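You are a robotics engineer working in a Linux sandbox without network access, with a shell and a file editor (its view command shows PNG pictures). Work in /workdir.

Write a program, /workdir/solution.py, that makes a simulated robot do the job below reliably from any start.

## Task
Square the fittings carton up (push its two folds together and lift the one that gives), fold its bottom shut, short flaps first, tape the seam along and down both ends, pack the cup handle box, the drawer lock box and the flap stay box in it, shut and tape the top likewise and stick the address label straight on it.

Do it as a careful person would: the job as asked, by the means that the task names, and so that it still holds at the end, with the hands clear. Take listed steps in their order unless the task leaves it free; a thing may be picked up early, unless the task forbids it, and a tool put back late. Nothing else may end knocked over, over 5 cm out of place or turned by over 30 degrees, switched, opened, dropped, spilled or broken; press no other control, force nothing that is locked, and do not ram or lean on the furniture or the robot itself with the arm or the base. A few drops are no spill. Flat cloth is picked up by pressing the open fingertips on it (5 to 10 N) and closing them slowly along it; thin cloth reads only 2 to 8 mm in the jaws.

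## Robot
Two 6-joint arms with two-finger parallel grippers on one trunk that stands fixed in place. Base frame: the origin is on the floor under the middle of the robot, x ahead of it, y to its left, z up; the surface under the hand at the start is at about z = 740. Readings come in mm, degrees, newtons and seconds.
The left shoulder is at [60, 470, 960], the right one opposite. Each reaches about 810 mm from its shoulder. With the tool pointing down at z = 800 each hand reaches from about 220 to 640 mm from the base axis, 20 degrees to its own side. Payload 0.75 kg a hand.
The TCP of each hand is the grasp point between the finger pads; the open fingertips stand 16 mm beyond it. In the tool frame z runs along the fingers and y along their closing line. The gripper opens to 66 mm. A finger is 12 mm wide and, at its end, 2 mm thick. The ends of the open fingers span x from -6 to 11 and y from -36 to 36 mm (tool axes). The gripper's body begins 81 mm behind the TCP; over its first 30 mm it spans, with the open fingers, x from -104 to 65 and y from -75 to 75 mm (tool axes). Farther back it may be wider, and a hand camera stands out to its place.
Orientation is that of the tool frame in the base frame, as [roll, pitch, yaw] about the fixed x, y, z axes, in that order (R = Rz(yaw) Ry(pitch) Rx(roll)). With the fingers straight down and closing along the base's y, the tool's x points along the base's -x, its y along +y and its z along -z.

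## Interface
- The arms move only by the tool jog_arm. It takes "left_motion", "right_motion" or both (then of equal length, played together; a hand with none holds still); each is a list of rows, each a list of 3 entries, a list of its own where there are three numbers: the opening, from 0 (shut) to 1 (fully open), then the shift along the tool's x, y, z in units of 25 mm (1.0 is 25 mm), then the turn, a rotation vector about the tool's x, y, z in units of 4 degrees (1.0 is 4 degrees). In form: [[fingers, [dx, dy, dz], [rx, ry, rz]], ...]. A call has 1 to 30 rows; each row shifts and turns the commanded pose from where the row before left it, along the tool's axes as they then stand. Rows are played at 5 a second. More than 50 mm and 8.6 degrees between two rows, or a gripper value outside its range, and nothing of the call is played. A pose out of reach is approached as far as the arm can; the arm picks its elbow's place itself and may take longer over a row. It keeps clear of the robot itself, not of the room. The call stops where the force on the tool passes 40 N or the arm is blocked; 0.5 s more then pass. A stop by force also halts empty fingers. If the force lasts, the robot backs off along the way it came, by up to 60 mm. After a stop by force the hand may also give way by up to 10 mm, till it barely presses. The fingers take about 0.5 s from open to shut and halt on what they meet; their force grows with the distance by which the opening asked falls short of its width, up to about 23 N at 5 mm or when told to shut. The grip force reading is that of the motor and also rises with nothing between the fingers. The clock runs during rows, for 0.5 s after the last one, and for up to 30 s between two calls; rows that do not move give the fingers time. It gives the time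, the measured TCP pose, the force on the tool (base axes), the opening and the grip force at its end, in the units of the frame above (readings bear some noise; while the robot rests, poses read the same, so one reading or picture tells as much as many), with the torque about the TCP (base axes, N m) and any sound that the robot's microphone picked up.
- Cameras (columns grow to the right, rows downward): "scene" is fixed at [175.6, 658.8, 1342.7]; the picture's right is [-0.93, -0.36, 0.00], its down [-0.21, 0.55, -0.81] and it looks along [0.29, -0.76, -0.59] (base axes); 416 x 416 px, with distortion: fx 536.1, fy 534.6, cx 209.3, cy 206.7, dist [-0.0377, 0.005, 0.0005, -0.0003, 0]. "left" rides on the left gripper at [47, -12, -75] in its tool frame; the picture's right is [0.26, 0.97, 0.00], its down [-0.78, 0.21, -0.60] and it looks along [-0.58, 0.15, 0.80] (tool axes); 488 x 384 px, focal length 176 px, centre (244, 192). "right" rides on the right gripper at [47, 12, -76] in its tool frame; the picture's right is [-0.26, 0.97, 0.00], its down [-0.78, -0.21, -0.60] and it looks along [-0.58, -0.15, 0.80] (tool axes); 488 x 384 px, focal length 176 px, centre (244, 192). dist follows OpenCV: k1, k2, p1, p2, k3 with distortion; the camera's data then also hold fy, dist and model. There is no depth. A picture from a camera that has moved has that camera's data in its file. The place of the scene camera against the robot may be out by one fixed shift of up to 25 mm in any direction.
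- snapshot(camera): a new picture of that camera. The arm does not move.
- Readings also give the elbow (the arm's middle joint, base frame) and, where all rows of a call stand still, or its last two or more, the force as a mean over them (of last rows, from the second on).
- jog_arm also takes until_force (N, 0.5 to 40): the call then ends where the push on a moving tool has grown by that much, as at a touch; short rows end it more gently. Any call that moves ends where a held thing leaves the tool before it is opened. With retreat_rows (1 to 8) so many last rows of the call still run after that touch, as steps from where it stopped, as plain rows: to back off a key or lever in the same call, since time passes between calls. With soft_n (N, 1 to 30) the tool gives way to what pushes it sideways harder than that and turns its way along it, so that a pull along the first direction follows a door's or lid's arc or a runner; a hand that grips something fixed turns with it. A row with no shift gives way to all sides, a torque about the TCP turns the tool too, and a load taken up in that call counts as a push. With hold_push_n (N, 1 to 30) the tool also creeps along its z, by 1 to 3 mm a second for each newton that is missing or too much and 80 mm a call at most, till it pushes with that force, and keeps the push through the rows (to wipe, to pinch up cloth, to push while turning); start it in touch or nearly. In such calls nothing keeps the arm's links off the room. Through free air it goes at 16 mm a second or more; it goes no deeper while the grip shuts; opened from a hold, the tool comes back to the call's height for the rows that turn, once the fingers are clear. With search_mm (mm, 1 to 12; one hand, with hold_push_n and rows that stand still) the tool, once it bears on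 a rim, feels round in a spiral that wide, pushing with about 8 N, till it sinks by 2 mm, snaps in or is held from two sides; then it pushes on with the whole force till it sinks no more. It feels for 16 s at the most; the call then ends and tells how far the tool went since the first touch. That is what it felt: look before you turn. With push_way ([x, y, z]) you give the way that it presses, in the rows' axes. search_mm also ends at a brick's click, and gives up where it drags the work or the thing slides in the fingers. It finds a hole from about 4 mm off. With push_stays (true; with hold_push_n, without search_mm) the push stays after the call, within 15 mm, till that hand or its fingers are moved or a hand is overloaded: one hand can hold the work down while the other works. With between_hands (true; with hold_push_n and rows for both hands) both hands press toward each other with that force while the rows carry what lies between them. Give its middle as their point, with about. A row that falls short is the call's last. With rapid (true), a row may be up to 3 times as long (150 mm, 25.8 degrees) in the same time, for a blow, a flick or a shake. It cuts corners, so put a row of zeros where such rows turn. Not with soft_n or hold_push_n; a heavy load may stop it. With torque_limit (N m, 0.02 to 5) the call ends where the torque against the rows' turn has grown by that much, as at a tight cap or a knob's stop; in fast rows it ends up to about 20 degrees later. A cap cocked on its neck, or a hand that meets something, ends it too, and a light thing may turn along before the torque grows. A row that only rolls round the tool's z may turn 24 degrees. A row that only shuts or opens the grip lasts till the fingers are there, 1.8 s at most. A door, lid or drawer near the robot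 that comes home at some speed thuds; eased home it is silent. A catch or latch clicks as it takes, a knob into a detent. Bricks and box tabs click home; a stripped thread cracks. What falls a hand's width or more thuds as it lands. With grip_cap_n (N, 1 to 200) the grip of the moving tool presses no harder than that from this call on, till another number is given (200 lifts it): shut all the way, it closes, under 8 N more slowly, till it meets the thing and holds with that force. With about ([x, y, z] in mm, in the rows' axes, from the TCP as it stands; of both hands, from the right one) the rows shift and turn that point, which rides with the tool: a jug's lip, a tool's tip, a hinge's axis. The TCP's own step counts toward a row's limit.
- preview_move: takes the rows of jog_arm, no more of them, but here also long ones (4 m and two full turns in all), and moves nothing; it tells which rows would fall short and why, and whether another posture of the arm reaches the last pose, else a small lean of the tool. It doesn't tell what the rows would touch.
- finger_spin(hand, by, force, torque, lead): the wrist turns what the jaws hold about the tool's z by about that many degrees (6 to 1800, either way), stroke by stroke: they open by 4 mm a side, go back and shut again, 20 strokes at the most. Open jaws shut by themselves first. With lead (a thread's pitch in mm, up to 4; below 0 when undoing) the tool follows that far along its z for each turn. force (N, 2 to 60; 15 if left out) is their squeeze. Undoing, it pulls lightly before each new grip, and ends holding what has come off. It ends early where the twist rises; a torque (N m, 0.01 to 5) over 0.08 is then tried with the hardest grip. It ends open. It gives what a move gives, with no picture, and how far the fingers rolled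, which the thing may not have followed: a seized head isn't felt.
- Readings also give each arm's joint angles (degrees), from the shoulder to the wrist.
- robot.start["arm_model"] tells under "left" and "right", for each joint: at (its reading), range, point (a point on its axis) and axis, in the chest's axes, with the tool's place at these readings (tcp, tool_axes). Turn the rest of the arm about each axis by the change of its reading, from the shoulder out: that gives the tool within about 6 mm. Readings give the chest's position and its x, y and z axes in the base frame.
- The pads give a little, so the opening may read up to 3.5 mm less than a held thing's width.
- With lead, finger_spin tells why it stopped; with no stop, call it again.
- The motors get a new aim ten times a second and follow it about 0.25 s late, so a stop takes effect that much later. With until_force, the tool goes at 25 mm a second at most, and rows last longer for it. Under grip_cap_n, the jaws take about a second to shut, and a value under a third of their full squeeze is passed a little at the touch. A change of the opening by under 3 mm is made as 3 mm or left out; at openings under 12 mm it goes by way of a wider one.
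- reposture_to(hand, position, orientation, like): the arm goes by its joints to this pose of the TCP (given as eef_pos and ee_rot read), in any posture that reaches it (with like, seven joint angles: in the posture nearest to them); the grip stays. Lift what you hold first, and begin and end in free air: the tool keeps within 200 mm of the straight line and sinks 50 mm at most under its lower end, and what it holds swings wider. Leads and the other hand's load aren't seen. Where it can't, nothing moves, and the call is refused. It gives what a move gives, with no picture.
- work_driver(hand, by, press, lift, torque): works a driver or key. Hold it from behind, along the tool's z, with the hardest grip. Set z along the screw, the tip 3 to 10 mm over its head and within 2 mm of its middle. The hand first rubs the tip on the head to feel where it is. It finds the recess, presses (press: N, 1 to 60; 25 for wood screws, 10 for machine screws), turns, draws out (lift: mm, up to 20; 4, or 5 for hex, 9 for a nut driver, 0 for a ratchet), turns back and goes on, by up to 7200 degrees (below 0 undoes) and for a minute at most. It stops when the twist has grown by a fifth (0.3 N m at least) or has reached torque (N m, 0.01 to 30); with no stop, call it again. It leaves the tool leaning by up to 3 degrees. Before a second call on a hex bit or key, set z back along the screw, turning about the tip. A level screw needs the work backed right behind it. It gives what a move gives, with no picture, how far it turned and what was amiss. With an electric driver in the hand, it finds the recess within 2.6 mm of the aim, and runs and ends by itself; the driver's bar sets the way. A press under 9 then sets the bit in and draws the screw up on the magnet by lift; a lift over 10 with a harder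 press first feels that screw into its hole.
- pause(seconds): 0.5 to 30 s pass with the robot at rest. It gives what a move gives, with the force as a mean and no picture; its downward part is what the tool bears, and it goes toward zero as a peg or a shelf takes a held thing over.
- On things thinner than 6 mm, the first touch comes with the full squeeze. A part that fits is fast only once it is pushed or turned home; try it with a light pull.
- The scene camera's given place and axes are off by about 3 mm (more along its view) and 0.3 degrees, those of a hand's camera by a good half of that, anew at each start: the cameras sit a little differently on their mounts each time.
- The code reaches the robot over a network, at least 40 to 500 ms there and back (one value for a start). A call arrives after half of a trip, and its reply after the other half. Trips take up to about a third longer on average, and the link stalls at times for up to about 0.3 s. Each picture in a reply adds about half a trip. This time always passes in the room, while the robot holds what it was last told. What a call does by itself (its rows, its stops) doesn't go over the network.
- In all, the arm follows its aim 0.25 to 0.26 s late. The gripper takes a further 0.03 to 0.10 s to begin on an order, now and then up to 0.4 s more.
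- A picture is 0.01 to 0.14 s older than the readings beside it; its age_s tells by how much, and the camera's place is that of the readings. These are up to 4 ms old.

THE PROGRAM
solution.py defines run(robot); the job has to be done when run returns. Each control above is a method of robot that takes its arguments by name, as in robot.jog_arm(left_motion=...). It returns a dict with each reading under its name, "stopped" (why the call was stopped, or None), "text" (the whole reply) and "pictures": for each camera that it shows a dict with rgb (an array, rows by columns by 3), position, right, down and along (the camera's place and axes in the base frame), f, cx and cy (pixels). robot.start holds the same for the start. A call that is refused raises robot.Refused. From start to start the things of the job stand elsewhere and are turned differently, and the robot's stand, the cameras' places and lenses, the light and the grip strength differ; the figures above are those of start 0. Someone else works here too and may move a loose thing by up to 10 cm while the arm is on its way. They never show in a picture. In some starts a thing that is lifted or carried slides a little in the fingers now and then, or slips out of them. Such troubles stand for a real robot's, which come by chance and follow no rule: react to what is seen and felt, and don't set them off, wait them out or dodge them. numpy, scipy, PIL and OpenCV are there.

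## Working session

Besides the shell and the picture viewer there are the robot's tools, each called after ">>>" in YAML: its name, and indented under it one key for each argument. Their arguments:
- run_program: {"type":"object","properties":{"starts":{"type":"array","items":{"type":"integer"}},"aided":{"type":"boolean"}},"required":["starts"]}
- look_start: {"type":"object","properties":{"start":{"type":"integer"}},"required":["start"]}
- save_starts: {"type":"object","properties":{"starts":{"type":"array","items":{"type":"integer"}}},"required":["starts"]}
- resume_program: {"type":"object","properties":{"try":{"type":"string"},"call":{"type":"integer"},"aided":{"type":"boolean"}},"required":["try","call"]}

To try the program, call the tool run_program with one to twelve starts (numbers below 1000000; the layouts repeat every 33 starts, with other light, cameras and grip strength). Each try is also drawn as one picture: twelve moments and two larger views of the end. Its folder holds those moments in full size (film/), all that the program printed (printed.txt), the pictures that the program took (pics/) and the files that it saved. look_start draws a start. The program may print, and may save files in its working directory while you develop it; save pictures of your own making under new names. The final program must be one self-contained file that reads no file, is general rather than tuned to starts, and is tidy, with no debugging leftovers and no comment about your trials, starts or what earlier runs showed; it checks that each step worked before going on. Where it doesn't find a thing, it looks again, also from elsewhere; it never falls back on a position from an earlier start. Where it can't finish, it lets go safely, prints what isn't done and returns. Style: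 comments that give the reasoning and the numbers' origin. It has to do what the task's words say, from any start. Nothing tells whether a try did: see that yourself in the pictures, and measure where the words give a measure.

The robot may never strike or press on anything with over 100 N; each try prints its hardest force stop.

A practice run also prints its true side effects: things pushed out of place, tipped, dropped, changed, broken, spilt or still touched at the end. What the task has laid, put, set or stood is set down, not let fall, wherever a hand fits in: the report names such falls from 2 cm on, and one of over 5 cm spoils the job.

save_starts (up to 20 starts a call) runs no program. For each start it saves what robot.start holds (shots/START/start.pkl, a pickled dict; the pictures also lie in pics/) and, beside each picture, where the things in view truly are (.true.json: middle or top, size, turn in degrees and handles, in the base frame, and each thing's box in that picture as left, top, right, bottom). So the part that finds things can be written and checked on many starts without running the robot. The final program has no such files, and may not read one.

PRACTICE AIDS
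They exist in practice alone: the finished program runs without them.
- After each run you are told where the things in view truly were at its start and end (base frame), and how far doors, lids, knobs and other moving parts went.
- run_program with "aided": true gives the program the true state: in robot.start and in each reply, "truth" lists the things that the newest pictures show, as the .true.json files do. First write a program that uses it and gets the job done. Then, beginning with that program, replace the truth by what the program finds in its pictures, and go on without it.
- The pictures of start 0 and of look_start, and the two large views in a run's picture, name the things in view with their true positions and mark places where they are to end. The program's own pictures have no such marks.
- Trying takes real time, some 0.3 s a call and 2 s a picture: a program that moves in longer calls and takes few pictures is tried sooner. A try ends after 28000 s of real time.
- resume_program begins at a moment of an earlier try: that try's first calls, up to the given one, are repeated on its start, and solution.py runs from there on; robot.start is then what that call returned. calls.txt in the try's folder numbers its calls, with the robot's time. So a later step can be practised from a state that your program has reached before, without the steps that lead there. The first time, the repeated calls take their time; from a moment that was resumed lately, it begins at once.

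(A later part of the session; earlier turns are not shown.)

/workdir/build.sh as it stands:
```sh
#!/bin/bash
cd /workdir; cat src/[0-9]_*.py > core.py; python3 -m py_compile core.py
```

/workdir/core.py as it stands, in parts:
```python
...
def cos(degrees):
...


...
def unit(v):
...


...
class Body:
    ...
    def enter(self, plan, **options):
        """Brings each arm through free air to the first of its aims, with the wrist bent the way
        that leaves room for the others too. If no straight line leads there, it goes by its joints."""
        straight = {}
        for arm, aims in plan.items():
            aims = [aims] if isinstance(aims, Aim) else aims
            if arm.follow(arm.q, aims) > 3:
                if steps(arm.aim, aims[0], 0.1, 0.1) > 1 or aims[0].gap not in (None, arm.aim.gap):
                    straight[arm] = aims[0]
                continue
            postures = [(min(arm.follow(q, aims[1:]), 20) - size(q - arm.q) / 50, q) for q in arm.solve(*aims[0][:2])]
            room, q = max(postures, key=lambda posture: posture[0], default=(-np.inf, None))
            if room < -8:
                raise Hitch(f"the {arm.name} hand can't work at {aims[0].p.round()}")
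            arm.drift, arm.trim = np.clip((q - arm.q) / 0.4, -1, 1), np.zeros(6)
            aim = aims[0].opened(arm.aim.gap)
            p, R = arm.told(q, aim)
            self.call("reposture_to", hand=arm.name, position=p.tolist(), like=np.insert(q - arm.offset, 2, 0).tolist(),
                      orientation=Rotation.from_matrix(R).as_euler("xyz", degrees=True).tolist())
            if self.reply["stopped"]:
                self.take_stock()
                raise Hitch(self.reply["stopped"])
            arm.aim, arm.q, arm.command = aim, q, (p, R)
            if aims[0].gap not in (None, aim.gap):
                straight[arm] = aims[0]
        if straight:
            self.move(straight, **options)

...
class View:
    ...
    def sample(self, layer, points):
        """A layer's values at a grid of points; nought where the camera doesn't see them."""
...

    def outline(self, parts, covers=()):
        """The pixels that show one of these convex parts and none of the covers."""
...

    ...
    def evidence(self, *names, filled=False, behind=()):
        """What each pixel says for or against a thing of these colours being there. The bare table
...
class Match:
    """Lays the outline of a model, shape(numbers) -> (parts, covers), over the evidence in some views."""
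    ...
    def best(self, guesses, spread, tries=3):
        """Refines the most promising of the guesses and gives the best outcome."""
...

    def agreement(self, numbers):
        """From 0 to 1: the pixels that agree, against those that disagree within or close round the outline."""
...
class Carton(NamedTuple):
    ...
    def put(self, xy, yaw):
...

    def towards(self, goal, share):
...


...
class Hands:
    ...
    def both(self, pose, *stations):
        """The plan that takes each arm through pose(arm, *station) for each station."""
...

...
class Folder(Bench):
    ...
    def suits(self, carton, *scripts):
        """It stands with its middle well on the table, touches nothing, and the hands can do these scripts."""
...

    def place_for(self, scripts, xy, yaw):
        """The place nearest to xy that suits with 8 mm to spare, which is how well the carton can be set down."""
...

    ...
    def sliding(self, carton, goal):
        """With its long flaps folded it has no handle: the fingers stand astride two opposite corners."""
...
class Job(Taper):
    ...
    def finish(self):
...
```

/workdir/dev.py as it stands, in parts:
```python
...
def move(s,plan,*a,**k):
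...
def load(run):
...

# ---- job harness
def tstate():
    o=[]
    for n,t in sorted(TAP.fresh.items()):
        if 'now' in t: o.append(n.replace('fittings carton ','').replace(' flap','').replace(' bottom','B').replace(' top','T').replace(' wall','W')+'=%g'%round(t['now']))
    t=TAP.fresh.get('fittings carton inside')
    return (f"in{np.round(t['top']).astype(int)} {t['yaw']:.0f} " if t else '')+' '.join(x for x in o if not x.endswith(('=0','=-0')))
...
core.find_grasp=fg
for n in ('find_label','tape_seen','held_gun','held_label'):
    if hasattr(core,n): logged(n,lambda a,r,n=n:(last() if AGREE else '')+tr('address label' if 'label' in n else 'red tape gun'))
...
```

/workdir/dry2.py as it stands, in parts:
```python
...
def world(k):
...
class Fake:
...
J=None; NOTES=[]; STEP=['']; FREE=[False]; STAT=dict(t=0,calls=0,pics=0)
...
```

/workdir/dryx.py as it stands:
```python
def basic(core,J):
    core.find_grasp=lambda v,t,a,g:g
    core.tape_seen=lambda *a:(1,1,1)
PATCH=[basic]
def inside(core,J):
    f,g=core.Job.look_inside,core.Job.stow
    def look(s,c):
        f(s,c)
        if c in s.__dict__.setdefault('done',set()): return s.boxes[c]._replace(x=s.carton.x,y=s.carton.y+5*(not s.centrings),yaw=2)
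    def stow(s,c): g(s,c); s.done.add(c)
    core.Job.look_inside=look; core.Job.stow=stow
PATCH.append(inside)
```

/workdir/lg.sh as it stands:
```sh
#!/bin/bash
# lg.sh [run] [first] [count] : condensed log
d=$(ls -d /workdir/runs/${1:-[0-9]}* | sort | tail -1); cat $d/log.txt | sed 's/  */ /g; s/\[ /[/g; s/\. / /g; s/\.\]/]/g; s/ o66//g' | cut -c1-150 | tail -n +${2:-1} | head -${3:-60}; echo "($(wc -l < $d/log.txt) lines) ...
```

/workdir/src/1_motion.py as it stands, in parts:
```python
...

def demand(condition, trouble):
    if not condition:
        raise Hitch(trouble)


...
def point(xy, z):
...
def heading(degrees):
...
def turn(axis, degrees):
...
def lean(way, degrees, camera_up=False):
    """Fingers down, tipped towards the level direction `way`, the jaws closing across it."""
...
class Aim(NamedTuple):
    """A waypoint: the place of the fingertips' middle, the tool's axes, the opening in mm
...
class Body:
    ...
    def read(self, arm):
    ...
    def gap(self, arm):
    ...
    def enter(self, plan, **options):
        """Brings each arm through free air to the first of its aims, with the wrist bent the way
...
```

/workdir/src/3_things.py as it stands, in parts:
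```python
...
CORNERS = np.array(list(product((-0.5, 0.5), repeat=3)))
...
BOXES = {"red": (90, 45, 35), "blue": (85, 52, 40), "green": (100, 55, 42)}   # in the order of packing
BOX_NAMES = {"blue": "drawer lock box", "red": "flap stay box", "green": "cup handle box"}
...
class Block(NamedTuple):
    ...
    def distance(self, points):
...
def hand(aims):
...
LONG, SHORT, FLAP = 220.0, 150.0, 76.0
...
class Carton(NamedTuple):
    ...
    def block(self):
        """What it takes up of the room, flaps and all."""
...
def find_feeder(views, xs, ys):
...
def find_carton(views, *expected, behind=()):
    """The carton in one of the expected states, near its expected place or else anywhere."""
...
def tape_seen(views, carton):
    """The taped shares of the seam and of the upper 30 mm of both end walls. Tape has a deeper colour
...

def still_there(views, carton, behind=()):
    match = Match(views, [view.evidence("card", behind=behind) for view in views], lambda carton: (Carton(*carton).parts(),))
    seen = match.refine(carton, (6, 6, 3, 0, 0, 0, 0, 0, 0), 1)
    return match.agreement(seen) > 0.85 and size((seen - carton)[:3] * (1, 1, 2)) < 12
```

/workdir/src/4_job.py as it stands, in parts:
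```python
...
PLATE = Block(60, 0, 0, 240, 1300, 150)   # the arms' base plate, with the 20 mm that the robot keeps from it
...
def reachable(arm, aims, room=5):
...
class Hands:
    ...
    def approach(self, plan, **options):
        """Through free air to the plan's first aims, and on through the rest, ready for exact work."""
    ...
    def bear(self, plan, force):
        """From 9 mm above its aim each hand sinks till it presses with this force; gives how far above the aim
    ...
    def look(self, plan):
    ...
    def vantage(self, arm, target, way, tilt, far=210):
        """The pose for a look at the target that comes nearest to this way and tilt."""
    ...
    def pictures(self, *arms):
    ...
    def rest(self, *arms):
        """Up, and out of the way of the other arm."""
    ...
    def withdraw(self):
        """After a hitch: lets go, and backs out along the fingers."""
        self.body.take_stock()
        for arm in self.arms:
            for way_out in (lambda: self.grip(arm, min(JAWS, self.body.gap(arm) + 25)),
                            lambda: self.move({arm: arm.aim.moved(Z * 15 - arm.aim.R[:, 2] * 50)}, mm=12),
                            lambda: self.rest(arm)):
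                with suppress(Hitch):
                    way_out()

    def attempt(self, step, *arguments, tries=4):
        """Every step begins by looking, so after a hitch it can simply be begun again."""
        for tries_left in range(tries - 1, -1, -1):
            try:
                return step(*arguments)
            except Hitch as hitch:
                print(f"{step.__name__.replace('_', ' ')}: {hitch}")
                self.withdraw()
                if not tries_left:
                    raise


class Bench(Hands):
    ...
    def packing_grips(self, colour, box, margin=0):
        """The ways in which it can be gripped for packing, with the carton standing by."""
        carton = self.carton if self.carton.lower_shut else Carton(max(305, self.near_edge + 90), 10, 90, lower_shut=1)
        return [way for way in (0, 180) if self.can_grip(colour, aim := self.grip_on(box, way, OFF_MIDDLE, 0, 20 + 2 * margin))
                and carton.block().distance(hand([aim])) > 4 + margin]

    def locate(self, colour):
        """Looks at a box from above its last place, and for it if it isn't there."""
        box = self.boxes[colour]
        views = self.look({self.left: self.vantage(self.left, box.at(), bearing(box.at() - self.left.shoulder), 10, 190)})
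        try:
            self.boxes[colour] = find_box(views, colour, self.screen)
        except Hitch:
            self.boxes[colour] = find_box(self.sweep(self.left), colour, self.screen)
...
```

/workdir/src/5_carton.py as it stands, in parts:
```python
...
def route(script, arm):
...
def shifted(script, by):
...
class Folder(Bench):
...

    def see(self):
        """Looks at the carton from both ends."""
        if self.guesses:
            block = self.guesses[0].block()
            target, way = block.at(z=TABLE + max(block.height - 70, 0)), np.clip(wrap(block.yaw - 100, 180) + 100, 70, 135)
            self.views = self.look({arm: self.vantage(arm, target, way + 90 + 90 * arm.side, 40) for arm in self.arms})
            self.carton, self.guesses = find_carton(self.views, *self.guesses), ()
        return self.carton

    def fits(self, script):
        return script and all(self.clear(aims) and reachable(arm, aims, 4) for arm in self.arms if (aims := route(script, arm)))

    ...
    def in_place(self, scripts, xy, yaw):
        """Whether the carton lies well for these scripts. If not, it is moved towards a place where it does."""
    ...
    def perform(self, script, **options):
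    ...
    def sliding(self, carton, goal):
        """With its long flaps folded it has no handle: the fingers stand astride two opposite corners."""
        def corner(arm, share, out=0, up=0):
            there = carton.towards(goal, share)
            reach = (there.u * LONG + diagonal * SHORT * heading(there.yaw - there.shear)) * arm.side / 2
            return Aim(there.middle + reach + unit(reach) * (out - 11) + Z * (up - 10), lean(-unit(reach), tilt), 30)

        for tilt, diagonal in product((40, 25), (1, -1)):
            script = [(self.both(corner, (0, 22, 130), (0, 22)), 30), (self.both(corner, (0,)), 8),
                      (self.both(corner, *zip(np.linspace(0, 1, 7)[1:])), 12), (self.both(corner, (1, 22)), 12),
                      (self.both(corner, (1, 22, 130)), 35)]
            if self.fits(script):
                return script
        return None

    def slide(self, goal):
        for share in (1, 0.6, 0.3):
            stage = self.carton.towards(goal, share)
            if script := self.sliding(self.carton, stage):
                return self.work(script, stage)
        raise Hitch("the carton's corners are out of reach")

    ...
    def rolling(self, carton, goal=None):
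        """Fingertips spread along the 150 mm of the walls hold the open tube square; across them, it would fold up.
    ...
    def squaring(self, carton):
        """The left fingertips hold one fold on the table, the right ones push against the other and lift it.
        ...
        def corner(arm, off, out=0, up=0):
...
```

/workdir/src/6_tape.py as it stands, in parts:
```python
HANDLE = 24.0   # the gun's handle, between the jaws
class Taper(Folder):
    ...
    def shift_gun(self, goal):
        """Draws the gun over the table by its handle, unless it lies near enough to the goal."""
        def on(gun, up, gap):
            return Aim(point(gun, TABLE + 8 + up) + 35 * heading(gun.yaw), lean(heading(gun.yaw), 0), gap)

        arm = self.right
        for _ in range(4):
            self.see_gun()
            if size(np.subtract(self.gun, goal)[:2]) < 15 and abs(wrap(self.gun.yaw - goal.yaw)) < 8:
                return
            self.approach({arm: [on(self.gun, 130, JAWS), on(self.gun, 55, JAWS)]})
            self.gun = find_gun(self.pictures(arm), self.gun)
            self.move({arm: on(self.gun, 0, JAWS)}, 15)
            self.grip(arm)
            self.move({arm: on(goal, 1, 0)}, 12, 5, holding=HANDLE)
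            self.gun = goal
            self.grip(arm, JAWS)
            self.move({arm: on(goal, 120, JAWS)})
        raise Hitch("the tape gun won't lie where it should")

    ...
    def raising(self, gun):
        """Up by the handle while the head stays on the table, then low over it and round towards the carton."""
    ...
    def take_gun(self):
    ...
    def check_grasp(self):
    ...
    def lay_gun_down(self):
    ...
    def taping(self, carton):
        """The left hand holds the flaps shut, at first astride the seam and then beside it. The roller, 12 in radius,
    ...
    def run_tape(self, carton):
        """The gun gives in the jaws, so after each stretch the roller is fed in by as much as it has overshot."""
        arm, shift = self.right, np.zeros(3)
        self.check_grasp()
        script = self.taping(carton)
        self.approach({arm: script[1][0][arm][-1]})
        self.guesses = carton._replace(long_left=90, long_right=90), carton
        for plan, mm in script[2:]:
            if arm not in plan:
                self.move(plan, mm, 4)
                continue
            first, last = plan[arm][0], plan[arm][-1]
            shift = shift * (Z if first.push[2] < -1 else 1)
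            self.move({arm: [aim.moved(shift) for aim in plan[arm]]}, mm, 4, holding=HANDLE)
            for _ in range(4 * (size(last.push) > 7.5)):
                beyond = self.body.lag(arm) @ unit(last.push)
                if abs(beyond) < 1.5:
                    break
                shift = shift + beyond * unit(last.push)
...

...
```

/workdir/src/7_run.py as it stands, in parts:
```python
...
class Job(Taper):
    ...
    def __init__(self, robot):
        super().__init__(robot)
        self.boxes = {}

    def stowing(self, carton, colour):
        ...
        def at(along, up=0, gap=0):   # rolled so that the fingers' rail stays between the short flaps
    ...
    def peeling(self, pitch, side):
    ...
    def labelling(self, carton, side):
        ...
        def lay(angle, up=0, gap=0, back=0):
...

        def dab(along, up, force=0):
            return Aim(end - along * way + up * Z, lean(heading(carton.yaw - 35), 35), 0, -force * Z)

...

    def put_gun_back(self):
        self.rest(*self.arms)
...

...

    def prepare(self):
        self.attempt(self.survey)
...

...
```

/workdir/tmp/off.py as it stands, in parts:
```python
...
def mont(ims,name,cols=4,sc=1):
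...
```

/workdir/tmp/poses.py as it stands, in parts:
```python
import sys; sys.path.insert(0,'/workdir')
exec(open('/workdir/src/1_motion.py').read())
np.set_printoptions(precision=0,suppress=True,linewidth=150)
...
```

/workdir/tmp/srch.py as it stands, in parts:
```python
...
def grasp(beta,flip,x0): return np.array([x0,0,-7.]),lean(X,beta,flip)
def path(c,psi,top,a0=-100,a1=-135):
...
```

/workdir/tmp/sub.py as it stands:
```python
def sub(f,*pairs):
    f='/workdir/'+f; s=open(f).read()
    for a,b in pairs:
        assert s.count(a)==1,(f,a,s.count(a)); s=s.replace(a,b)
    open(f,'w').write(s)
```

>>> resume_program:
  try: "079_start30"
  call: 567
  aided: true

```text
start 30: the program ran to its end; ended at 1052 s after 43 calls; force stops 0; side effects: none; picture: runs/080_start30/film.png
truly, at the start (base frame, mm): fittings carton middle [380.0, -155.0, 742.0], turned -90.0 degrees; cup handle box middle [278.0, 141.0, 761.0], turned -115.0 degrees; fittings carton inside top [335.0, -155.0, 818.0], turned -90.0 degrees; drawer lock box middle [369.0, 248.0, 760.0], turned -100.0 degrees; flap stay box middle [473.0, 21.0, 757.0], turned 179.0 degrees; address label middle [505.0, 140.0, 815.0], turned -90.0 degrees; fittings carton left bottom flap middle [295.0, -120.0, 748.0], turned to 0.0 degrees (shut 90.0, open 0.0); fittings carton left wall middle [380.0, -120.0, 748.0], turned to 2.0 degrees (shut 90.0, open 0.0); fittings carton front bottom flap middle [291.0, -155.0, 742.0], turned to 0.0 degrees (shut 90.0, open 0.0); fittings carton left top flap middle [465.0, -120.0, 748.0], turned to 0.0 degrees (shut 90.0, open 0.0); fittings carton front top flap middle [469.0, -155.0, 742.0], turned to 0.0 degrees (shut 90.0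, open 0.0); fittings carton back bottom flap middle [291.0, -305.0, 751.0], turned to 0.0 degrees (shut 90.0, open 0.0); fittings carton back wall middle [380.0, -305.0, 751.0], turned to 178.0 degrees (shut 90.0, open 0.0); label feeder middle [531.0, 140.0, 777.0], turned -90.0 degrees; fittings carton right bottom flap middle [295.0, -340.0, 744.0], turned to -0.0 degrees (shut 90.0, open 0.0); fittings carton right wall middle [380.0, -340.0, 744.0], turned to 2.0 degrees (shut 90.0, open 0.0)
truly, at the end (base frame, mm): fittings carton middle [409.0, -57.0, 792.0], turned -44.0 degrees; address label middle [377.0, -83.0, 845.0], turned -133.0 degrees; red tape gun middle [406.0, -563.0, 769.0], turned 11.0 degrees; fittings carton right top flap middle [409.0, -167.0, 839.0], turned to 90.0 degrees (shut 90.0, open 0.0); fittings carton back top flap middle [332.0, -144.0, 843.0], turned to 90.1 degrees (shut 90.0, open 0.0); fittings carton back wall middle [306.0, -171.0, 792.0], turned to 92.2 degrees (shut 90.0, open 0.0); fittings carton right wall middle [437.0, -192.0, 792.0], turned to 87.8 degrees (shut 90.0, open 0.0); label feeder middle [531.0, 140.0, 777.0], turned -90.0 degrees; fittings carton front top flap middle [382.0, -85.0, 843.0], turned to 90.3 degrees (shut 90.0, open 0.0); fittings carton left top flap middle [306.0, -62.0, 839.0], turned to 90.0 degrees (shut 90.0, open 0.0); fittings carton left wall middle [277.0, -36.0, 792.0], turned to 87.7 degrees (shut 90.0, open 0.0)
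truly, parts that move: fittings carton left bottom flap turns from 90 (shut) to 0 (open) degrees: 0 at the start, 0 to 89.9 on the way, 89.7 at the end; fittings carton left wall turns from 90 (shut) to 0 (open) degrees: 2 at the start, 2 to 87.8 on the way, 87.7 at the end; fittings carton front bottom flap turns from 90 (shut) to 0 (open) degrees: 0 at the start, 0 to 90.2 on the way, 90 at the end; fittings carton left top flap turns from 90 (shut) to 0 (open) degrees: 0 at the start, 0 to 160.8 on the way, 90 at the end; fittings carton front top flap turns from 90 (shut) to 0 (open) degrees: 0 at the start, 0 to 90.3 on the way, 90.3 at the end; fittings carton back bottom flap turns from 90 (shut) to 0 (open) degrees: 0 at the start, 0 to 90.1 on the way, 90 at the end; fittings carton back wall turns from 90 (shut) to 0 (open) degrees: 178 at the start, 92.2 to 178 on the way, 92.2 at the end; fittings carton right bottom flap turns from 90 (shut) to 0 (open) degrees: -0 at the start, -0 to 89.9 on the way, 89.7 at the end
```

```bash
cd /workdir && ./lg.sh; ls runs/080*/my | tr '\n' ' '
```

```text
== CP 567 t966
== STEP label
#568 t968 l [269 -28 1010] e[-1 1 0] F[0 -1 -2]
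#569 t970 r [439 -197 1010] e[0 -2 -9] F[-1 0 -2]
#570 t974 l [310 330 1000] e[-1 1 -1] F[1 -1 -1] | r [310 -450 1000] e[-2 1 -4] F[4 0 1]
#571 t977 l [472 140 965] e[0 -1 -1] F[-3 3 -1]
#573 t980 l [388 140 885] e[-1 1 0] F[2 -3 -2] o26
#574 t982 l [423 140 825] e[0 0 1] F[-1 2 1] o26
#576 t984 l [462 140 814] e[0 -1 -1] F[-1 1 1] o26
#577 t986 l [462 140 814] e[1 -2 5] F[-8 7 11] o2
#578 t988 l [433 140 820] e[0 1 -1] F[2 -2 -3] o0
#579 t993 l [378 140 945] e[1 1 0] F[0 0 -2] o0
#581 t997 l [382 -94 983] e[-3 1 -5] F[-2 4 -1] o0 | r [468 -179 936] e[-2 -3 -8] F[-4 -2 0] o0
#582 t998 l [382 -94 963] e[-3 0 -6] F[0 1 1] o0 | r [454 -165 906] e[-3 -3 -8] F[1 1 2] o0
#585 t1004 l [347 -60 859] e[4 0 5] F[-1 3 5] o0
#586 t1007 r [407 -119 848] e[-1 -1 1] F[-3 -4 14] o0
#587 t1010 l [322 -35 861] e[4 1 2] F[1 -4 -1] o13
#588 t1012 l [283 3 939] e[3 3 2] F[1 -3 -1] o13
#589 t1018 r [345 -58 848] e[-2 -1 2] F[-2 -5 17] o0
#590 t1020 r [418 -130 936] e[-2 0 1] F[0 0 -2] o0
== CP 590 t1020
#591 t1023 l [270 -28 948] e[2 1 2] F[0 2 0] | r [439 -198 948] e[-1 2 1] F[-4 -2 0]
 find_carton [354.8 -112.6 135.7 90 88 90 90 0 1 ] agree 0.86 in[355 -112 748] -44 backB=90 backT=90 backW=92 frontT=90 leftB=90 leftT=90 leftW=88 rig
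== STEP None
#594 t1025 l [270 -28 1010] e[0 3 3] F[0 0 -2]
#595 t1027 r [439 -198 1010] e[0 1 0] F[1 0 -2]
#596 t1032 l [310 330 1000] e[-1 1 1] F[2 -1 1] | r [310 -450 1000] e[-1 2 1] F[3 1 1]
#597 t1034 r [496 -589 970] e[-1 0 -2] F[-4 1 -1]
 find_gun [411.3 -618.1 13.2 1 ] agree 0.95 true [410.0, -617.0, 769.0] 13.0 0
#599 t1036 r [445 -610 878] e[1 0 2] F[3 -1 1]
#600 t1037 r [445 -610 803] e[1 0 2] F[1 0 2]
 find_gun [411.3 -617.7 13.1 1 ] agree 0.97 true [410.0, -617.0, 769.0] 13.0 0
#602 t1039 r [445 -610 748] e[0 0 -1] F[1 -1 1]
#603 t1041 r [445 -610 748] e[0 0 -2] F[0 0 4] o22
#604 t1043 r [353 -592 749] e[-1 1 -2] F[2 -2 -5] o22
#605 t1045 r [353 -592 749] e[0 0 0] F[2 -1 -2]
#606 t1047 r [353 -592 868] e[2 1 -3] F[0 0 -3]
#607 t1048 r [408 -582 970] e[-1 1 -3] F[-3 1 -2]
 find_gun [318.6 -597.5 10.9 1 ] agree 0.95 true [317.0, -597.0, 769.0] 11.0 0
#609 t1050 r [408 -582 1010] e[0 2 -2] F[-1 0 -2]
#610 t1052 r [310 -450 1000] e[-1 0 -1] F[3 0 0]
(41 lines)
572_left.png 575_left.png 580_left.png 583_left.png 584_right.png 592_left.png 593_right.png 598_right.png 601_right.png 608_right.png ov_593_find_carton.jpg ov_598_find_gun.jpg ov_601_find_gun.jpg ov_608_find_gun.jpg 
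```

```bash
cd /workdir && python3 mont.py tmp/a.png 0.85 3 runs/080_start30/my/{572_left,575_left,580_left,583_left,584_right,593_right}.png
```

```text
(no output)
```

View /workdir/tmp/a.png

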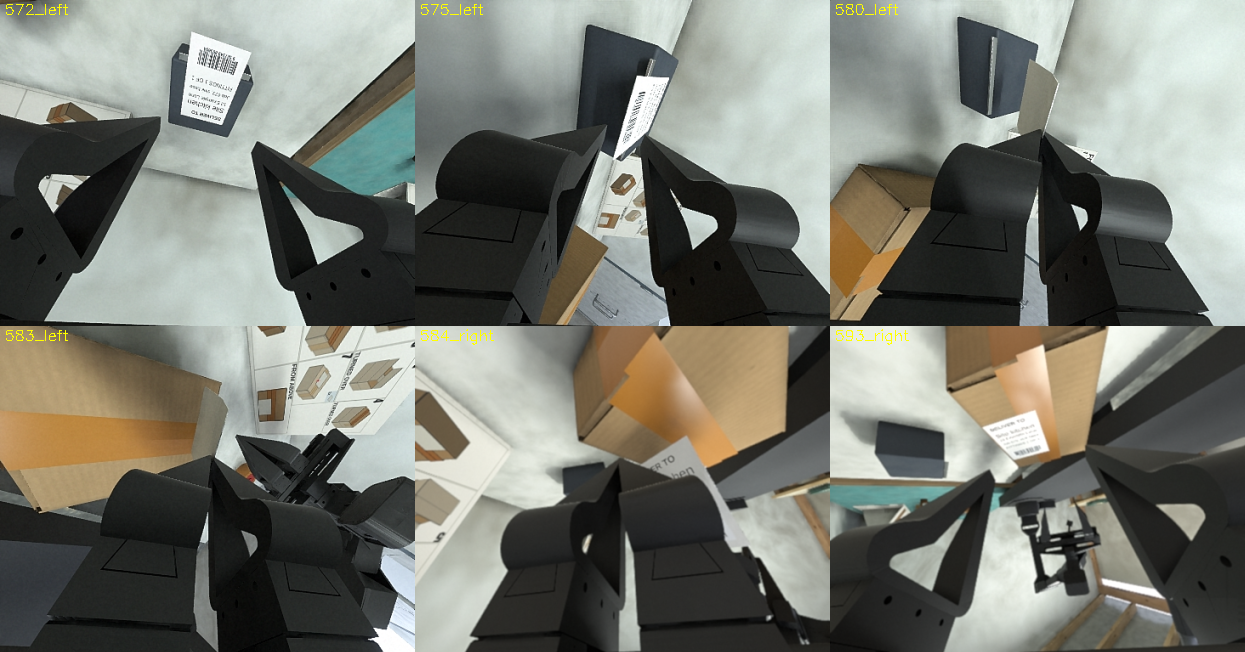

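```bash
cd /workdir && cat > tmp/e1.py <<'EOF'
import sys; sys.path.insert(0,'/workdir/tmp')
from sub import sub
s=open('/workdir/src/7_run.py').read()
a=s.index('        def dab(along'); b=s.index('    def put_gun_back')
s=s[:a]+'''        def dab(along, up, force=0, gap=0):
            return Aim(end - along * way + up * Z, lean(heading(carton.yaw - 35), 35), gap, -force * Z)

        return [({self.left: [lay(60, 50), lay(60, 30)], self.right: [dab(-70, 90), dab(-50, 60)]}, 35),
                ({self.left: [lay(angle) for angle in (60, 48, 30, 15, 7)]}, 6),
                ({self.right: [dab(15, 28), dab(15, 12), dab(15, 2)]}, 10),
                ({self.left: [lay(7, 0, 13)] * 3 + [lay(7, 2, 13, 35)]}, 4),
                ({self.left: [lay(7, 80, 13, 90)]}, 30),
                # Pressed down point by point, for rubbing would drag the carton along.
                ({self.right: [dab(*station, gap) for gap, alongs in ((0, (15, 45, 75, 105)), (40, range(96, 17, -13))) for along in alongs
                               for station in ((along, 12, 0), (along, 3, 6), (along, 3, 6), (along, 12, 0))]}, 10),
                ({self.right: [dab(0, 90)]}, 30)]

    def peels(self):
        """The pitches and sides from which the left hand can take the label, and the room that it needs for each."""
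        routes = {(pitch, side): route(self.peeling(pitch, side), self.left) for pitch in (20, 27, 35, 42) for side in (1, -1)}
        return {way: hand(aims) for way, aims in routes.items() if reachable(self.left, aims, 10) and PLATE.distance(hand(aims)) > 4}

    def see_feeder(self):
        arm, feeder = self.left, self.feeder
        self.rest(*self.arms)
        views = self.look({arm: self.vantage(arm, feeder.at(-40, 0, 815), feeder.yaw, 15, 150)})
        self.feeder = find_feeder(views, (feeder.x - 110, feeder.x + 110), (feeder.y - 110, feeder.y + 110))
        return label_on_feeder(views[0], self.feeder)

    def peel(self, pitch, side):
        arm, script = self.left, self.peeling(pitch, side)
        self.body.enter({arm: route(script, arm)})
        self.approach(script[0][0])
        demand(label_on_feeder(*self.pictures(arm), self.feeder), "the label feeder has been moved")
        self.perform(script[1:])

    def stick(self, side):
        for _ in range(3):
            script = self.labelling(self.carton, side)
            self.body.enter({arm: route(script, arm) for arm in self.arms})
            self.approach(script[0][0])
            views = self.pictures(*self.arms)
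            held = self.left.aim.p + (CORNERS * (100, 70, 130) + 55 * Z) @ self.left.aim.R.T
            if still_there(views, self.carton, [held]):
                break
            self.carton = find_carton(views, self.carton, behind=[held])
        self.guesses = (self.carton,)
        self.perform(script[1:2])
        *above, touch = script[2][0][self.right]
        self.approach({self.right: above}, mm=10)
        self.perform(shifted(script[3:], {self.right: Z * self.bear({self.right: touch}, 4)[self.right]}))

    def label(self):
        if not self.see_feeder():
            raise Failure("the address label is lost")
        peels = self.peels()

        def way_past(carton):
            return next((way for way, swept in peels.items() if carton.block().distance(swept) > 8
                         and self.fits(self.labelling(carton, way[1]))), None)

        if way_past(self.carton) or self.in_place([lambda carton: way_past(carton) and self.labelling(carton, way_past(carton)[1])], (340, -150), 120):
            pitch, side = way_past(self.carton)
            self.peel(pitch, side)
            self.stick(side)
            carton = self.see(behind=[self.carton.top + CORNERS * (170, 130, 2) @ turn(Z, self.carton.yaw).T])
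            skew = label_skew(self.views, carton)
            if abs(skew) > 5:
                print(f"The label is {abs(skew):.0f} degrees off straight.")
            self.labelled = True

'''+s[b:]
open('/workdir/src/7_run.py','w').write(s)
sub('src/7_run.py',('''    except Hitch as hitch:
        print(f"The job isn't done: {hitch}")''','''    except (Hitch, Failure) as trouble:
        job.withdraw()
        print(f"Stopped, for {trouble}. Not done: {', '.join(job.undone())}.")'''),
('''    def prepare(self):''','''    def undone(self):
        if not (self.carton and self.carton.lower_shut):
            yield "squaring, shutting and taping the carton's bottom"
        yield from (f"packing the {BOX_NAMES[colour]}" for colour in self.boxes or (() if self.carton else BOXES))
        if not (self.carton and self.carton.lower_shut and self.taped):
            yield "shutting and taping the top"
        yield "putting the tape gun back" if self.labelled else "the label"

    def prepare(self):'''),
('''        self.boxes = {}
''','''        self.boxes, self.carton = {}, None
'''))
sub('src/1_motion.py',('''def demand(''','''class Failure(Exception):
    """Something has gone wrong that can't be made good."""


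def demand('''))
sub('src/5_carton.py',('def see(self):','def see(self, behind=()):'),('find_carton(self.views, *self.guesses), ()','find_carton(self.views, *self.guesses, behind=behind), ()'))
sub('src/3_things.py',('''def still_there(''','''def label_on_feeder(view, feeder):
    """Whether the middle of the feeder's top is white, and its front below the label dark."""
    top, front = (view.sample(view.light, np.array([[feeder.at(along, across, z) for across in range(-25, 26, 5)] for along, z in lines]))
                  for lines in (((-50, 815), (-25, 815), (0, 815)), ((-60, 755), (-60, 770))))
    return np.sum(top > 0.6) > top.size / 2 and np.median(front) < 0.5


def label_skew(views, carton):
    """The angle between the carton and the label, 114 by 76: the patch on its top that isn't card."""
    def patch(along, across, skew, sides=(114, 76, 0)):
        return [carton.top + along * carton.u + across * carton.n + CORNERS * sides @ turn(Z, carton.yaw + skew).T]

    match = Match(views, [-view.evidence("card") * view.outline(patch(0, 0, 0, (LONG, SHORT, 0))) for view in views],
                  lambda numbers: (patch(*numbers),))
    numbers = match.best([(0, across, skew) for across in (0, 35) for skew in (-20, 0, 20)], (8, 8, 5))
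    demand(match.agreement(numbers) > 0.7, "the label isn't on the carton")
    return numbers[2]


def still_there('''))
sub('src/6_tape.py',('''        arm = self.right
        self.check_grasp()
        swing, carry = self.raising(self.gun)
''','''        """If it has slid in the jaws it is laid so much farther out, so that the hand ends where it began."""
        arm = self.right
        with suppress(Hitch):
            self.check_grasp()
        x, y, _ = point(self.gun, 0) + heading(self.gun.yaw) * max(self.usual_grasp[0][0] - self.grasp[0][0], 0)
        self.gun = self.gun._replace(x=x, y=y)
        swing, carry = self.raising(self.gun)
'''),
('''        script = self.taping(carton)
        self.approach({arm: script[1][0][arm][-1]})
''','''        script = self.taping(carton)
        demand(self.fits(script), "the tape gun has slid too far in the jaws")
        self.approach({arm: script[1][0][arm][-1]})
        demand(still_there(self.pictures(self.left), carton), "the carton has been moved")
'''),
('''            carton = self.carton
            self.rest(*self.arms)
            self.take_gun()
            script = self.taping(carton)
            self.approach(script[0][0])
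            self.approach(script[1][0], holding=HANDLE)
            self.run_tape(carton)
            self.lay_gun_down()
            carton = self.see()
            self.taped = carton.long_left > 80 and min(tape_seen(self.views, carton)) > 0.8
''','''            arm, carton, self.guesses = self.right, self.carton, (self.carton,)
            self.rest(*self.arms)
            self.take_gun()
            script = self.taping(carton)
            try:
                self.approach(script[0][0])
                self.approach(script[1][0], holding=HANDLE)
                self.run_tape(carton)
            except Hitch:
                if self.body.gap(arm) > HANDLE - 9:
                    self.rest(self.left)
                    clear = self.taping(carton)[-2][0][arm][-1]
                    self.move({arm: [Aim(point(arm.aim.p, arm.aim.p[2] + 60) - arm.aim.push * 3, arm.aim.R), clear]}, 15, holding=HANDLE)
                    self.lay_gun_down()
                raise
            self.lay_gun_down()
            carton = self.see()
            self.taped = carton.long_left > 80 and min(tape_seen(self.views, carton)) > 0.8
'''))
sub('src/4_job.py',('''        for arm in self.arms:
            for way_out''','''        for arm in self.arms:
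            arm.load = 0.0, np.zeros(3)
            for way_out'''))
s=open('/workdir/dev.py').read().replace("('find_label','tape_seen','held_gun','held_label')","('label_skew','label_on_feeder','tape_seen')"); open('/workdir/dev.py','w').write(s)
s=open('/workdir/dryx.py').read().replace("    core.tape_seen","    core.label_on_feeder=lambda *a:True\n    core.label_skew=lambda *a:0\n    core.tape_seen"); open('/workdir/dryx.py','w').write(s)
EOF
python3 tmp/e1.py && ./build.sh && cat > tmp/t1.py <<'EOF'
from off import *
job,V=views('080',590)
print([label_on_feeder(V[i],job.feeder) for i in (572,575,580)], job.feeder)
f=job.feeder; print(find_feeder([V[572]],(f.x-110,f.x+110),(f.y-110,f.y+110)))
c=job.carton; print(label_skew([V[592],V[593]],c))
print(find_carton([V[592],V[593]],c,behind=[c.top + CORNERS * (170, 130, 2) @ turn(Z, c.yaw).T]))
a=job.labelling(c,1)[0][0][job.left][-1]
held = a.p + (CORNERS * (100, 70, 130) + 55 * Z) @ a.R.T
print(still_there([V[583],V[584]],c,[held]))
EOF
cd tmp && python3 t1.py; cat log.txt | cut -c1-150; cd ..; cat dryall.sh; ./dryall.sh 2>&1 | grep -v " ok " | cut -c1-150 | head -50
```

```text
[np.False_, np.True_, np.False_] Block(x=np.float64(531.3194125760149), y=np.float64(139.55327909751708), yaw=np.float64(-0.023423919112332214), length=118, width=120, height=75)
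Block(x=np.float64(531.4553051499254), y=np.float64(139.12547556651725), yaw=np.float64(0.339416823024323), length=118, width=120, height=75)
0.8180413364270831
   label_on_feeder 0.0 
   label_on_feeder 1.0 
   label_on_feeder 0.0 
   find_feeder [531.5 139.1   0.3 118.  120.   75. ] agree 0.78 
   label_skew 0.8 agree 0.93 
#!/bin/bash
cd /workdir; ./build.sh; python3 dry2.py $(seq 0 2 32) > tmp/a.txt 2>&1 & python3 dry2.py $(seq 1 2 32) > tmp/b.txt 2>&1; wait
cat tmp/a.txt tmp/b.txt | grep -v "roll: left hits plate  @\[2[56]" | sed "s/{'t': \([0-9]*\).*'rep': \([0-9]*\)}/t\1 r\2/; s/  */ /g" | cut -c1-130 | tr '\n' '|' | sed 's/| !!/\n !!/g; s/|\([a-zA-Z]\)/\n\1/g'; echo
park: the flap stay box is still in the way|10 FAILED t113 r0 cpu 3
square: there is no room to work on the carton|20 FAILED t82 r0 cpu 2
 !! put_gun_back: left room @-2 q[ 17. 34. 47. -0. 99. -177.] [ 550. 321. 1009.]
 !! put_gun_back: left joint jump @[ 17. 34. 47. -0. 99. -177.] [ 17. 31. 52. 180. -97. -4.]
next step: the left hand can't get a look at [ 573. -366. 740.]|15 FAILED t152 r1 cpu 2
roll: the carton's corners are out of reach|17 FAILED t413 r6 cpu 8
 !! roll: left room @-0 q[ 32. 22. 67. -0. 91. -175.] [ 454. 220. 1008.]
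label: there is no room to work on the carton|31 FAILED t913 r12 cpu 8|Traceback (most recent call last):
  File "/workdir/tmp/t1.py", line 6, in <module>
    print(find_carton([V[592],V[593]],c,behind=[c.top + CORNERS * (170, 130, 2) @ turn(Z, c.yaw).T]))
          ~~~~~~~~~~~^^^^^^^^^^^^^^^^^^^^^^^^^^^^^^^^^^^^^^^^^^^^^^^^^^^^^^^^^^^^^^^^^^^^^^^^^^^^^^^
  File "/workdir/dev.py", line 56, in g
    say('  ',name,np.round(np.array(r,float),1),extra(a,r) if extra else ''); overlay(name); return r
                                                ~~~~~^^^^^
  File "/workdir/dev.py", line 77, in <lambda>
    logged('find_carton',lambda a,r:last()+tstate()); logged('find_box',lambda a,r:last()+a[1]+' '+tr(core.BOX_NAMES[a[1]])); logged('find_gun',lambda a,r:last()+tr('red tape gun'))
                                           ~~~~~~^^
  File "/workdir/dev.py", line 47, in tstate
    for n,t in sorted(TAP.fresh.items()):
                      ^^^^^^^^^
AttributeError: 'NoneType' object has no attribute 'fresh'
```

```bash
cd /workdir && python3 - <<'EOF'
import sys; sys.path.insert(0,'/workdir/tmp')
from sub import sub
sub('src/3_things.py',('''    """Whether the middle of the feeder's top is white, and its front below the label dark."""
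    top, front = (view.sample(view.light, np.array([[feeder.at(along, across, z) for across in range(-25, 26, 5)] for along, z in lines]))
                  for lines in (((-50, 815), (-25, 815), (0, 815)), ((-60, 755), (-60, 770))))
    return np.sum(top > 0.6) > top.size / 2 and np.median(front) < 0.5
''','''    """Whether the feeder's top is white in the middle and dark at the sides."""
    middle, sides = (view.sample(view.light, np.array([[feeder.at(along, across, 814) for across in rows] for along in range(-50, 20, 5)]))
                     for rows in (range(-25, 26, 5), (-50, 50)))
    return np.mean(middle > 0.6) > 0.5 and np.mean(sides < 0.5) > 0.6
'''))
sub('dev.py',('def tstate():\n    o=[]\n','def tstate():\n    o=[]\n    if not TAP: return ""\n'))
EOF
cat > dryall.sh <<'EOF'
#!/bin/bash
cd /workdir; ./build.sh; python3 dry2.py $(seq 0 2 32) > tmp/a.txt 2>&1 & python3 dry2.py $(seq 1 2 32) > tmp/b.txt 2>&1; wait
cat tmp/a.txt tmp/b.txt | grep -v "roll: left hits plate  @\[2[56]" | sed "s/{'t': \([0-9]*\).*'rep': \([0-9]*\)}/t\1/; s/  */ /g; s/ cpu.*//" | cut -c1-130 | awk '/ ok /{ok=ok" "$1; last=$1; next} /^ !!/{print "  ["last"]"$0; next} /FAILED|CRASH/{last=$1} {print} END{print "ok:"ok}'
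EOF
./build.sh; cd tmp; python3 t1.py 2>&1 | cut -c1-200; cd ..; cat tmp/a.txt tmp/b.txt | grep -v "roll: left hits plate  @\[2[56]" | sed "s/{'t': \([0-9]*\).*'rep': \([0-9]*\)}/t\1/; s/  */ /g; s/ cpu.*//" | cut -c1-130 | awk '/ ok /{ok=ok" "$1; last=$1; next} /^ !!/{print "  ["last"]"$0; next} /FAILED|CRASH/{last=$1} {print} END{print "ok:"ok}'
```

```text
[np.True_, np.True_, np.False_] Block(x=np.float64(531.3194125760149), y=np.float64(139.55327909751708), yaw=np.float64(-0.023423919112332214), length=118, width=120, height=75)
Block(x=np.float64(531.4553051499254), y=np.float64(139.12547556651725), yaw=np.float64(0.339416823024323), length=118, width=120, height=75)
0.8180413364270831
Carton(x=np.float64(354.6164919704622), y=np.float64(-112.45445728272789), yaw=np.float64(135.578136788477), shear=np.float64(90.0), short=np.float64(88.0), long_left=np.float64(90.0), long_right=np.f
True
label: there is no room to work on the carton
2 FAILED t896
park: the flap stay box is still in the way
10 FAILED t113
label: there is no room to work on the carton
12 FAILED t893
  [16] !! put_gun_back: left room @0 q[ 26. 54. 26. 0. 100. 26.] [575. 215. 920.]
square: there is no room to work on the carton
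20 FAILED t82
roll: the carton's corners are out of reach
22 FAILED t365
  [24] !! square: left hits plate free @[ 244. -137. 858.]
square: there is no room to work on the carton
5 FAILED t131
  [13] !! put_gun_back: left room @-2 q[ 17. 34. 47. -0. 99. -177.] [ 550. 321. 1009.]
  [13] !! put_gun_back: left joint jump @[ 17. 34. 47. -0. 99. -177.] [ 17. 31. 52. 180. -97. -4.]
next step: the left hand can't get a look at [ 573. -366. 740.]
15 FAILED t152
roll: the carton's corners are out of reach
17 FAILED t413
park: the flap stay box is still in the way
19 FAILED t132
roll: the carton's corners are out of reach
23 FAILED t478
  [25] !! roll: left room @-0 q[ 32. 22. 67. -0. 91. -175.] [ 454. 220. 1008.]
  [25] !! roll: left joint jump @[ 32. 22. 67. -0. 91. -175.] [ 32. 20. 70. 180. -90. -2.]
label: there is no room to work on the carton
31 FAILED t913
ok: 0 4 6 8 14 16 18 24 26 28 30 32 1 3 7 9 11 13 21 25 27 29
```

```bash
cd /workdir && sed -n 1,47p dry2.py | cut -c1-200 | grep -n "def world" -A14; python3 - <<'EOF'
import sys; sys.argv=['x']
from dry2 import *
for k in (2,12,31,10,19,5,20,17,22,23,15):
    w=world(k); print(k,'edge',np.round(w.edge),'feeder',np.round(w.feeder[:3]),'gun',np.round(w.gun[:3]),'carton',np.round(w.carton[:3]),{c[0]:tuple(int(x) for x in b[:3]) for c,b in w.boxes.items()})
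EOF
```

```text
11:def world(k):
12-    e,T=LAY[k]; w=W(); w.edge=(EDGE.get(k,215),max(e[1],276))
13-    f=T.get('label feeder') or dict(centre=np.add(T['address label']['centre'],[26,0,0]),yaw=-90); w.feeder=Block(*f['centre'][:2],wrap(f['yaw']+90,180),118,120,75)
14-    w.boxes={c:Block(*T[n]['centre'][:2],T[n]['yaw'],*BOXES[c]) for c,n in BOX_NAMES.items()}
15-    g=T.get('red tape gun'); w.gun=Gun(*g['handles'][0][:2],g['yaw']) if g else Gun(*[(315,-561,-7),(426,-561,0),(315,-682,21),(380,-620,5),(420,-680,-7)][k%5])
16-    c=T['fittings carton']; u=heading(c['yaw']+180); w.carton=Carton(*(np.array(c['centre'])-75*u)[:2],(c['yaw']+180)%360,shear=3,lying=1)
17-    w.leaf=None
18-    for n,t in T.items():
19-        if 'leaflet' in n: w.leaf=t
20-    return w
21-class Fake:
22-    class Refused(Exception): pass
23-    start=pickle.load(open('/workdir/shots/0/start.pkl','rb'))
24-J=None; NOTES=[]; STEP=['']; FREE=[False]; STAT=dict(t=0,calls=0,pics=0)
25-def note(s):
2 edge [215. 416.] feeder [527. 104. -36.] gun [ 315 -682   21] carton [ 293. -269.   83.] {'b': (261, 54, -120), 'r': (244, 220, -93), 'g': (366, 113, 74)}
12 edge [215. 423.] feeder [661.  81. -24.] gun [ 315 -682   21] carton [ 412. -243.   64.] {'b': (323, 107, 178), 'r': (452, 38, 87), 'g': (552, 265, -11)}
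31 edge [215. 291.] feeder [511.  59.  26.] gun [ 426 -561    0] carton [ 371. -376.   67.] {'b': (336, 155, 129), 'r': (472, -101, -30), 'g': (276, 46, -3)}
10 edge [315. 383.] feeder [658. 284.   0.] gun [ 315 -561   -7] carton [ 475. -126.  102.] {'b': (477, 159, 131), 'r': (598, 137, -45), 'g': (440, 275, -164)}
19 edge [215 276] feeder [565. 165.   0.] gun [ 426. -606.   14.] carton [ 389. -276.   62.] {'b': (401, 3, -12), 'r': (524, 20, -176), 'g': (286, 41, 112)}
5 edge [215. 379.] feeder [476.  20.  -5.] gun [ 315 -561   -7] carton [ 405. -268.   90.] {'b': (341, -8, 105), 'r': (228, 40, -82), 'g': (393, 197, 21)}
20 edge [268. 422.] feeder [534.  94.   3.] gun [ 411. -561.   12.] carton [ 495. -246.   84.] {'b': (340, -79, 1), 'r': (566, 229, -92), 'g': (374, 92, 55)}
17 edge [215. 371.] feeder [490.  79.  13.] gun [ 315 -682   21] carton [ 477. -287.   96.] {'b': (402, 218, 18), 'r': (406, -50, -16), 'g': (355, 75, -61)}
22 edge [215. 421.] feeder [486.  52.  -1.] gun [ 315 -682   21] carton [ 373. -259.   94.] {'b': (317, 35, 43), 'r': (353, 280, 11), 'g': (527, 257, 59)}
23 edge [215. 321.] feeder [491. 111.  11.] gun [ 380 -620    5] carton [ 369. -316.  112.] {'b': (354, 205, 135), 'r': (526, -57, -97), 'g': (330, 28, 111)}
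15 edge [228. 276.] feeder [473.  94.  -8.] gun [ 334. -682.   21.] carton [ 573. -366.   94.] {'b': (524, -33, -27), 'r': (406, -111, -167), 'g': (284, 47, -84)}
```

```bash
cd /workdir && python3 dry2.py -v 17 2>&1 | grep -v repost | cut -c1-120 | tail -8; cat > tmp/t2.py <<'EOF'
import sys; sys.argv=['x']; sys.path.insert(0,'/workdir')
import dry2
from dry2 import *
for k in (17,22,23):
    dry2.WORLD=world(k); J=dry2.J=Job(Fake())
    try: J.prepare(); J.finish()
    except SystemExit: pass
    c=J.carton; print(k,np.round(c[:3]),'can grip here',bool(J.sliding(c,c)))
    g=J.place_for([J.rolling,lambda t:J.sliding(t,t)],(320,-165),90); print(' goal',np.round(g[:3]))
    # map of where sliding grips fit at this yaw
    for yaw in (135,):
      for x in range(400,290,-20): print('   ',x,''.join('#' if J.sliding(t:=c.put((x,y),yaw),t) else '.' for y in range(0,-281,-20)),''.join('#' if J.suits(t:=c.put((x,y),yaw),J.folding_long,J.taping) else '.' for y in range(0,-281,-20)))
EOF
python3 tmp/t2.py 2>&1 | cut -c1-120
```

```text
   fold_long_flaps [315. -40.  90.  90.  88.   0.   0.   0.   0.] t207
   fold_long_flaps [ 355. -115.  135.   90.   88.    0.    0.    0.    0.] t229
   tape [ 355. -115.  135.   90.   88.   47.   47.    0.    0.] t256
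   roll [ 355. -115.  135.   90.   88.   90.   90.    0.    0.] t382
   roll [ 340. -181.  108.   90.   88.   90.   90.    0.    0.] t398
   roll [ 337. -194.  103.   90.   88.   90.   90.    0.    0.] t413
roll: the carton's corners are out of reach
17 FAILED {'t': 413, 'calls': 151, 'pics': 64, 'rep': 6} cpu 9
roll: the carton's corners are out of reach
17 [ 337. -194.  103.] can grip here True
 goal [ 330 -225   90]
    400 ############### .....#.........
    380 ############### .....###.......
    360 ############### .....####......
    340 ############### .....####......
    320 ############### .....#####.....
    300 ############### .....######....
roll: the carton's corners are out of reach
22 [ 359. -230.  103.] can grip here True
 goal [ 360 -275   90]
    400 ############### ...............
    380 ############### .....###.......
    360 ############### .....####......
    340 ############### .....####......
    320 ############### .....#####.....
    300 ############### .....######....
roll: the carton's corners are out of reach
23 [ 335. -179.   99.] can grip here True
 goal [ 330 -195   90]
    400 ############### .....#.........
    380 ############### .....###.......
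    360 ############### .....####......
    340 ############### .....####......
    320 ############### .....#####.....
    300 ############### .....######....
```

```bash
cd /workdir && python3 - <<'EOF'
import sys; sys.path.insert(0,'/workdir/tmp')
s=open('/workdir/src/5_carton.py').read()
a=s.index('        def corner(arm, share, out=0, up=0):\n            there'); b=s.index('    def slide(')
s=s[:a]+'''        def corner(arm, share, out=0, up=0):
            there, (tilt, camera_up) = carton.towards(goal, share), leans[arm]
            reach = (there.u * LONG + diagonal * SHORT * heading(there.yaw - there.shear)) * arm.side / 2
            return Aim(there.middle + reach + unit(reach) * (out - 11) + Z * (up - 10), lean(-unit(reach), tilt, camera_up), 30)

        for diagonal in (1, -1):
            options = {arm: product((40, 25, 55), (False, True)) for arm in self.arms}
            leans = {arm: next(options[arm]) for arm in self.arms}
            while all(leans.values()):
                script = [(self.both(corner, (0, 22, 130), (0, 22)), 30), (self.both(corner, (0,)), 8),
                          (self.both(corner, *zip(np.linspace(0, 1, 7)[1:])), 12), (self.both(corner, (1, 22)), 12),
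                          (self.both(corner, (1, 22, 130)), 35)]
                unfit = [arm for arm in self.arms if not self.fits(script, arm)]
                if not unfit:
                    return script
                leans.update({arm: next(options[arm], None) for arm in unfit})
        return None

'''+s[b:]
s=s.replace('''    def fits(self, script):
        return script and all(self.clear(aims) and reachable(arm, aims, 4) for arm in self.arms if (aims := route(script, arm)))''','''    def fits(self, script, *arms):
        return script and all(self.clear(aims) and reachable(arm, aims, 4) for arm in arms or self.arms if (aims := route(script, arm)))''')
open('/workdir/src/5_carton.py','w').write(s)
EOF
./build.sh; python3 dry2.py 17 22 23 2>&1 | cut -c1-130; cat > tmp/t2.py <<'EOF'
import sys; sys.argv=['x']; sys.path.insert(0,'/workdir')
import dry2
from dry2 import *
for k in (5,20):
    dry2.WORLD=world(k); J=dry2.J=Job(Fake())
    try: J.prepare(); J.finish()
    except SystemExit: pass
    c=J.carton; print(k,np.round(c[:3]),{n:np.round(b[:3]) for n,b in J.boxes.items()})
    def opened(carton, shear=83): return carton.put(point(carton, 0) + carton.u * (75 * (cos(carton.shear) - cos(shear)) - 12), carton.yaw)._replace(shear=shear)
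    def why(t):
        if t.x<=J.near_edge+80: return 'e'
        if not J.suits(t): return 'o'
        for nm,s in (('S',J.squaring(t)),('Q',J.rolling(opened(t)))):
            for a in J.arms:
                if not J.clear(route(s,a)): return 'c' if a is J.left else 'd'
                if not reachable(a,route(s,a),4): return {'Sleft':'l','Sright':'r','Qleft':'L','Qright':'R'}[nm+a.name]
        return '#'
    for x in range(400,270,-10): print('   ',x,''.join(why(c.put((x,y),90)) for y in range(-80,-381,-10)))
EOF
python3 tmp/t2.py 2>&1 | cut -c1-150
```

```text
roll: the carton's corners are out of reach
17 FAILED {'t': 414, 'calls': 151, 'pics': 64, 'rep': 6} cpu 16
roll: the carton's corners are out of reach
22 FAILED {'t': 365, 'calls': 132, 'pics': 58, 'rep': 6} cpu 26
23 ok {'t': 1030, 'calls': 378, 'pics': 133, 'rep': 15} cpu 16
square: there is no room to work on the carton
5 [ 405. -268.   90.] {'red': array([275, 230, 270]), 'blue': array([515, 230,  90]), 'green': array([395, 215,   0])}
    400 ooooooooooooooooccccccooooooooo
    390 ooooooooooooooooccccccooooooooo
    380 ooooooooooooooooccccccooooooooo
    370 ooooooooooooooooccccccooooooooo
    360 ooooooooooooooooccccccooooooooo
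    350 ooooooooooooooooccccccooooooooo
    340 ooooooooooooooooccccccooooooooo
    330 ooooooooooooooooccccccooooooooo
    320 ooooooooooooooooccccccooooooooo
    310 ooooooooooooooooddddddooooooooo
    300 ooooooooooooooooddddddooooooooo
    290 eeeeeeeeeeeeeeeeeeeeeeeeeeeeeee
    280 eeeeeeeeeeeeeeeeeeeeeeeeeeeeeee
square: there is no room to work on the carton
20 [ 495. -246.   84.] {'red': array([566., 229., -92.]), 'blue': array([305, 275,  45]), 'green': array([380, 230,  45])}
    400 ooooooooocccccccccooooooooooooo
    390 ooooooooocccccccccooooooooooooo
    380 ooooooooocccccccccdoooooooooooo
    370 oooooooooccc####dddoooooooooooo
    360 ooooooooo#######dddoooooooooooo
    350 ooooooooo########ddoooooooooooo
    340 eeeeeeeeeeeeeeeeeeeeeeeeeeeeeee
    330 eeeeeeeeeeeeeeeeeeeeeeeeeeeeeee
    320 eeeeeeeeeeeeeeeeeeeeeeeeeeeeeee
    310 eeeeeeeeeeeeeeeeeeeeeeeeeeeeeee
    300 eeeeeeeeeeeeeeeeeeeeeeeeeeeeeee
    290 eeeeeeeeeeeeeeeeeeeeeeeeeeeeeee
    280 eeeeeeeeeeeeeeeeeeeeeeeeeeeeeee
```

```bash
cd /workdir && cat > tmp/t3.py <<'EOF'
import pickle,numpy as np,cv2,sys
sys.path.insert(0,'/workdir/tmp')
from off import *
ims=[]
for k in range(33):
    st=pickle.load(open(f'/workdir/shots/{k}/start.pkl','rb')); p=st['pictures']['right']
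    R=np.column_stack([p['right'],p['down'],p['along']])
    g=np.stack(np.meshgrid(np.arange(-300,-1000,-5.),np.arange(800,150,-5.),[740.]),-1)[:,:,0][:,:,[1,0,2]]
    s=(g-p['position'])@R; px=(s[...,:2]/np.maximum(s[...,2:],1)*p['f']+[p['cx'],p['cy']]).astype(np.float32)
    im=cv2.remap(np.asarray(p['rgb']),px,None,cv2.INTER_LINEAR); im[::4,80]=(255,0,0); cv2.putText(im,str(k),(2,12),0,0.45,(255,255,0)); ims.append(im)
mont(ims,'a',9)
EOF
cd tmp; python3 t3.py
```

```text
(no output)
```

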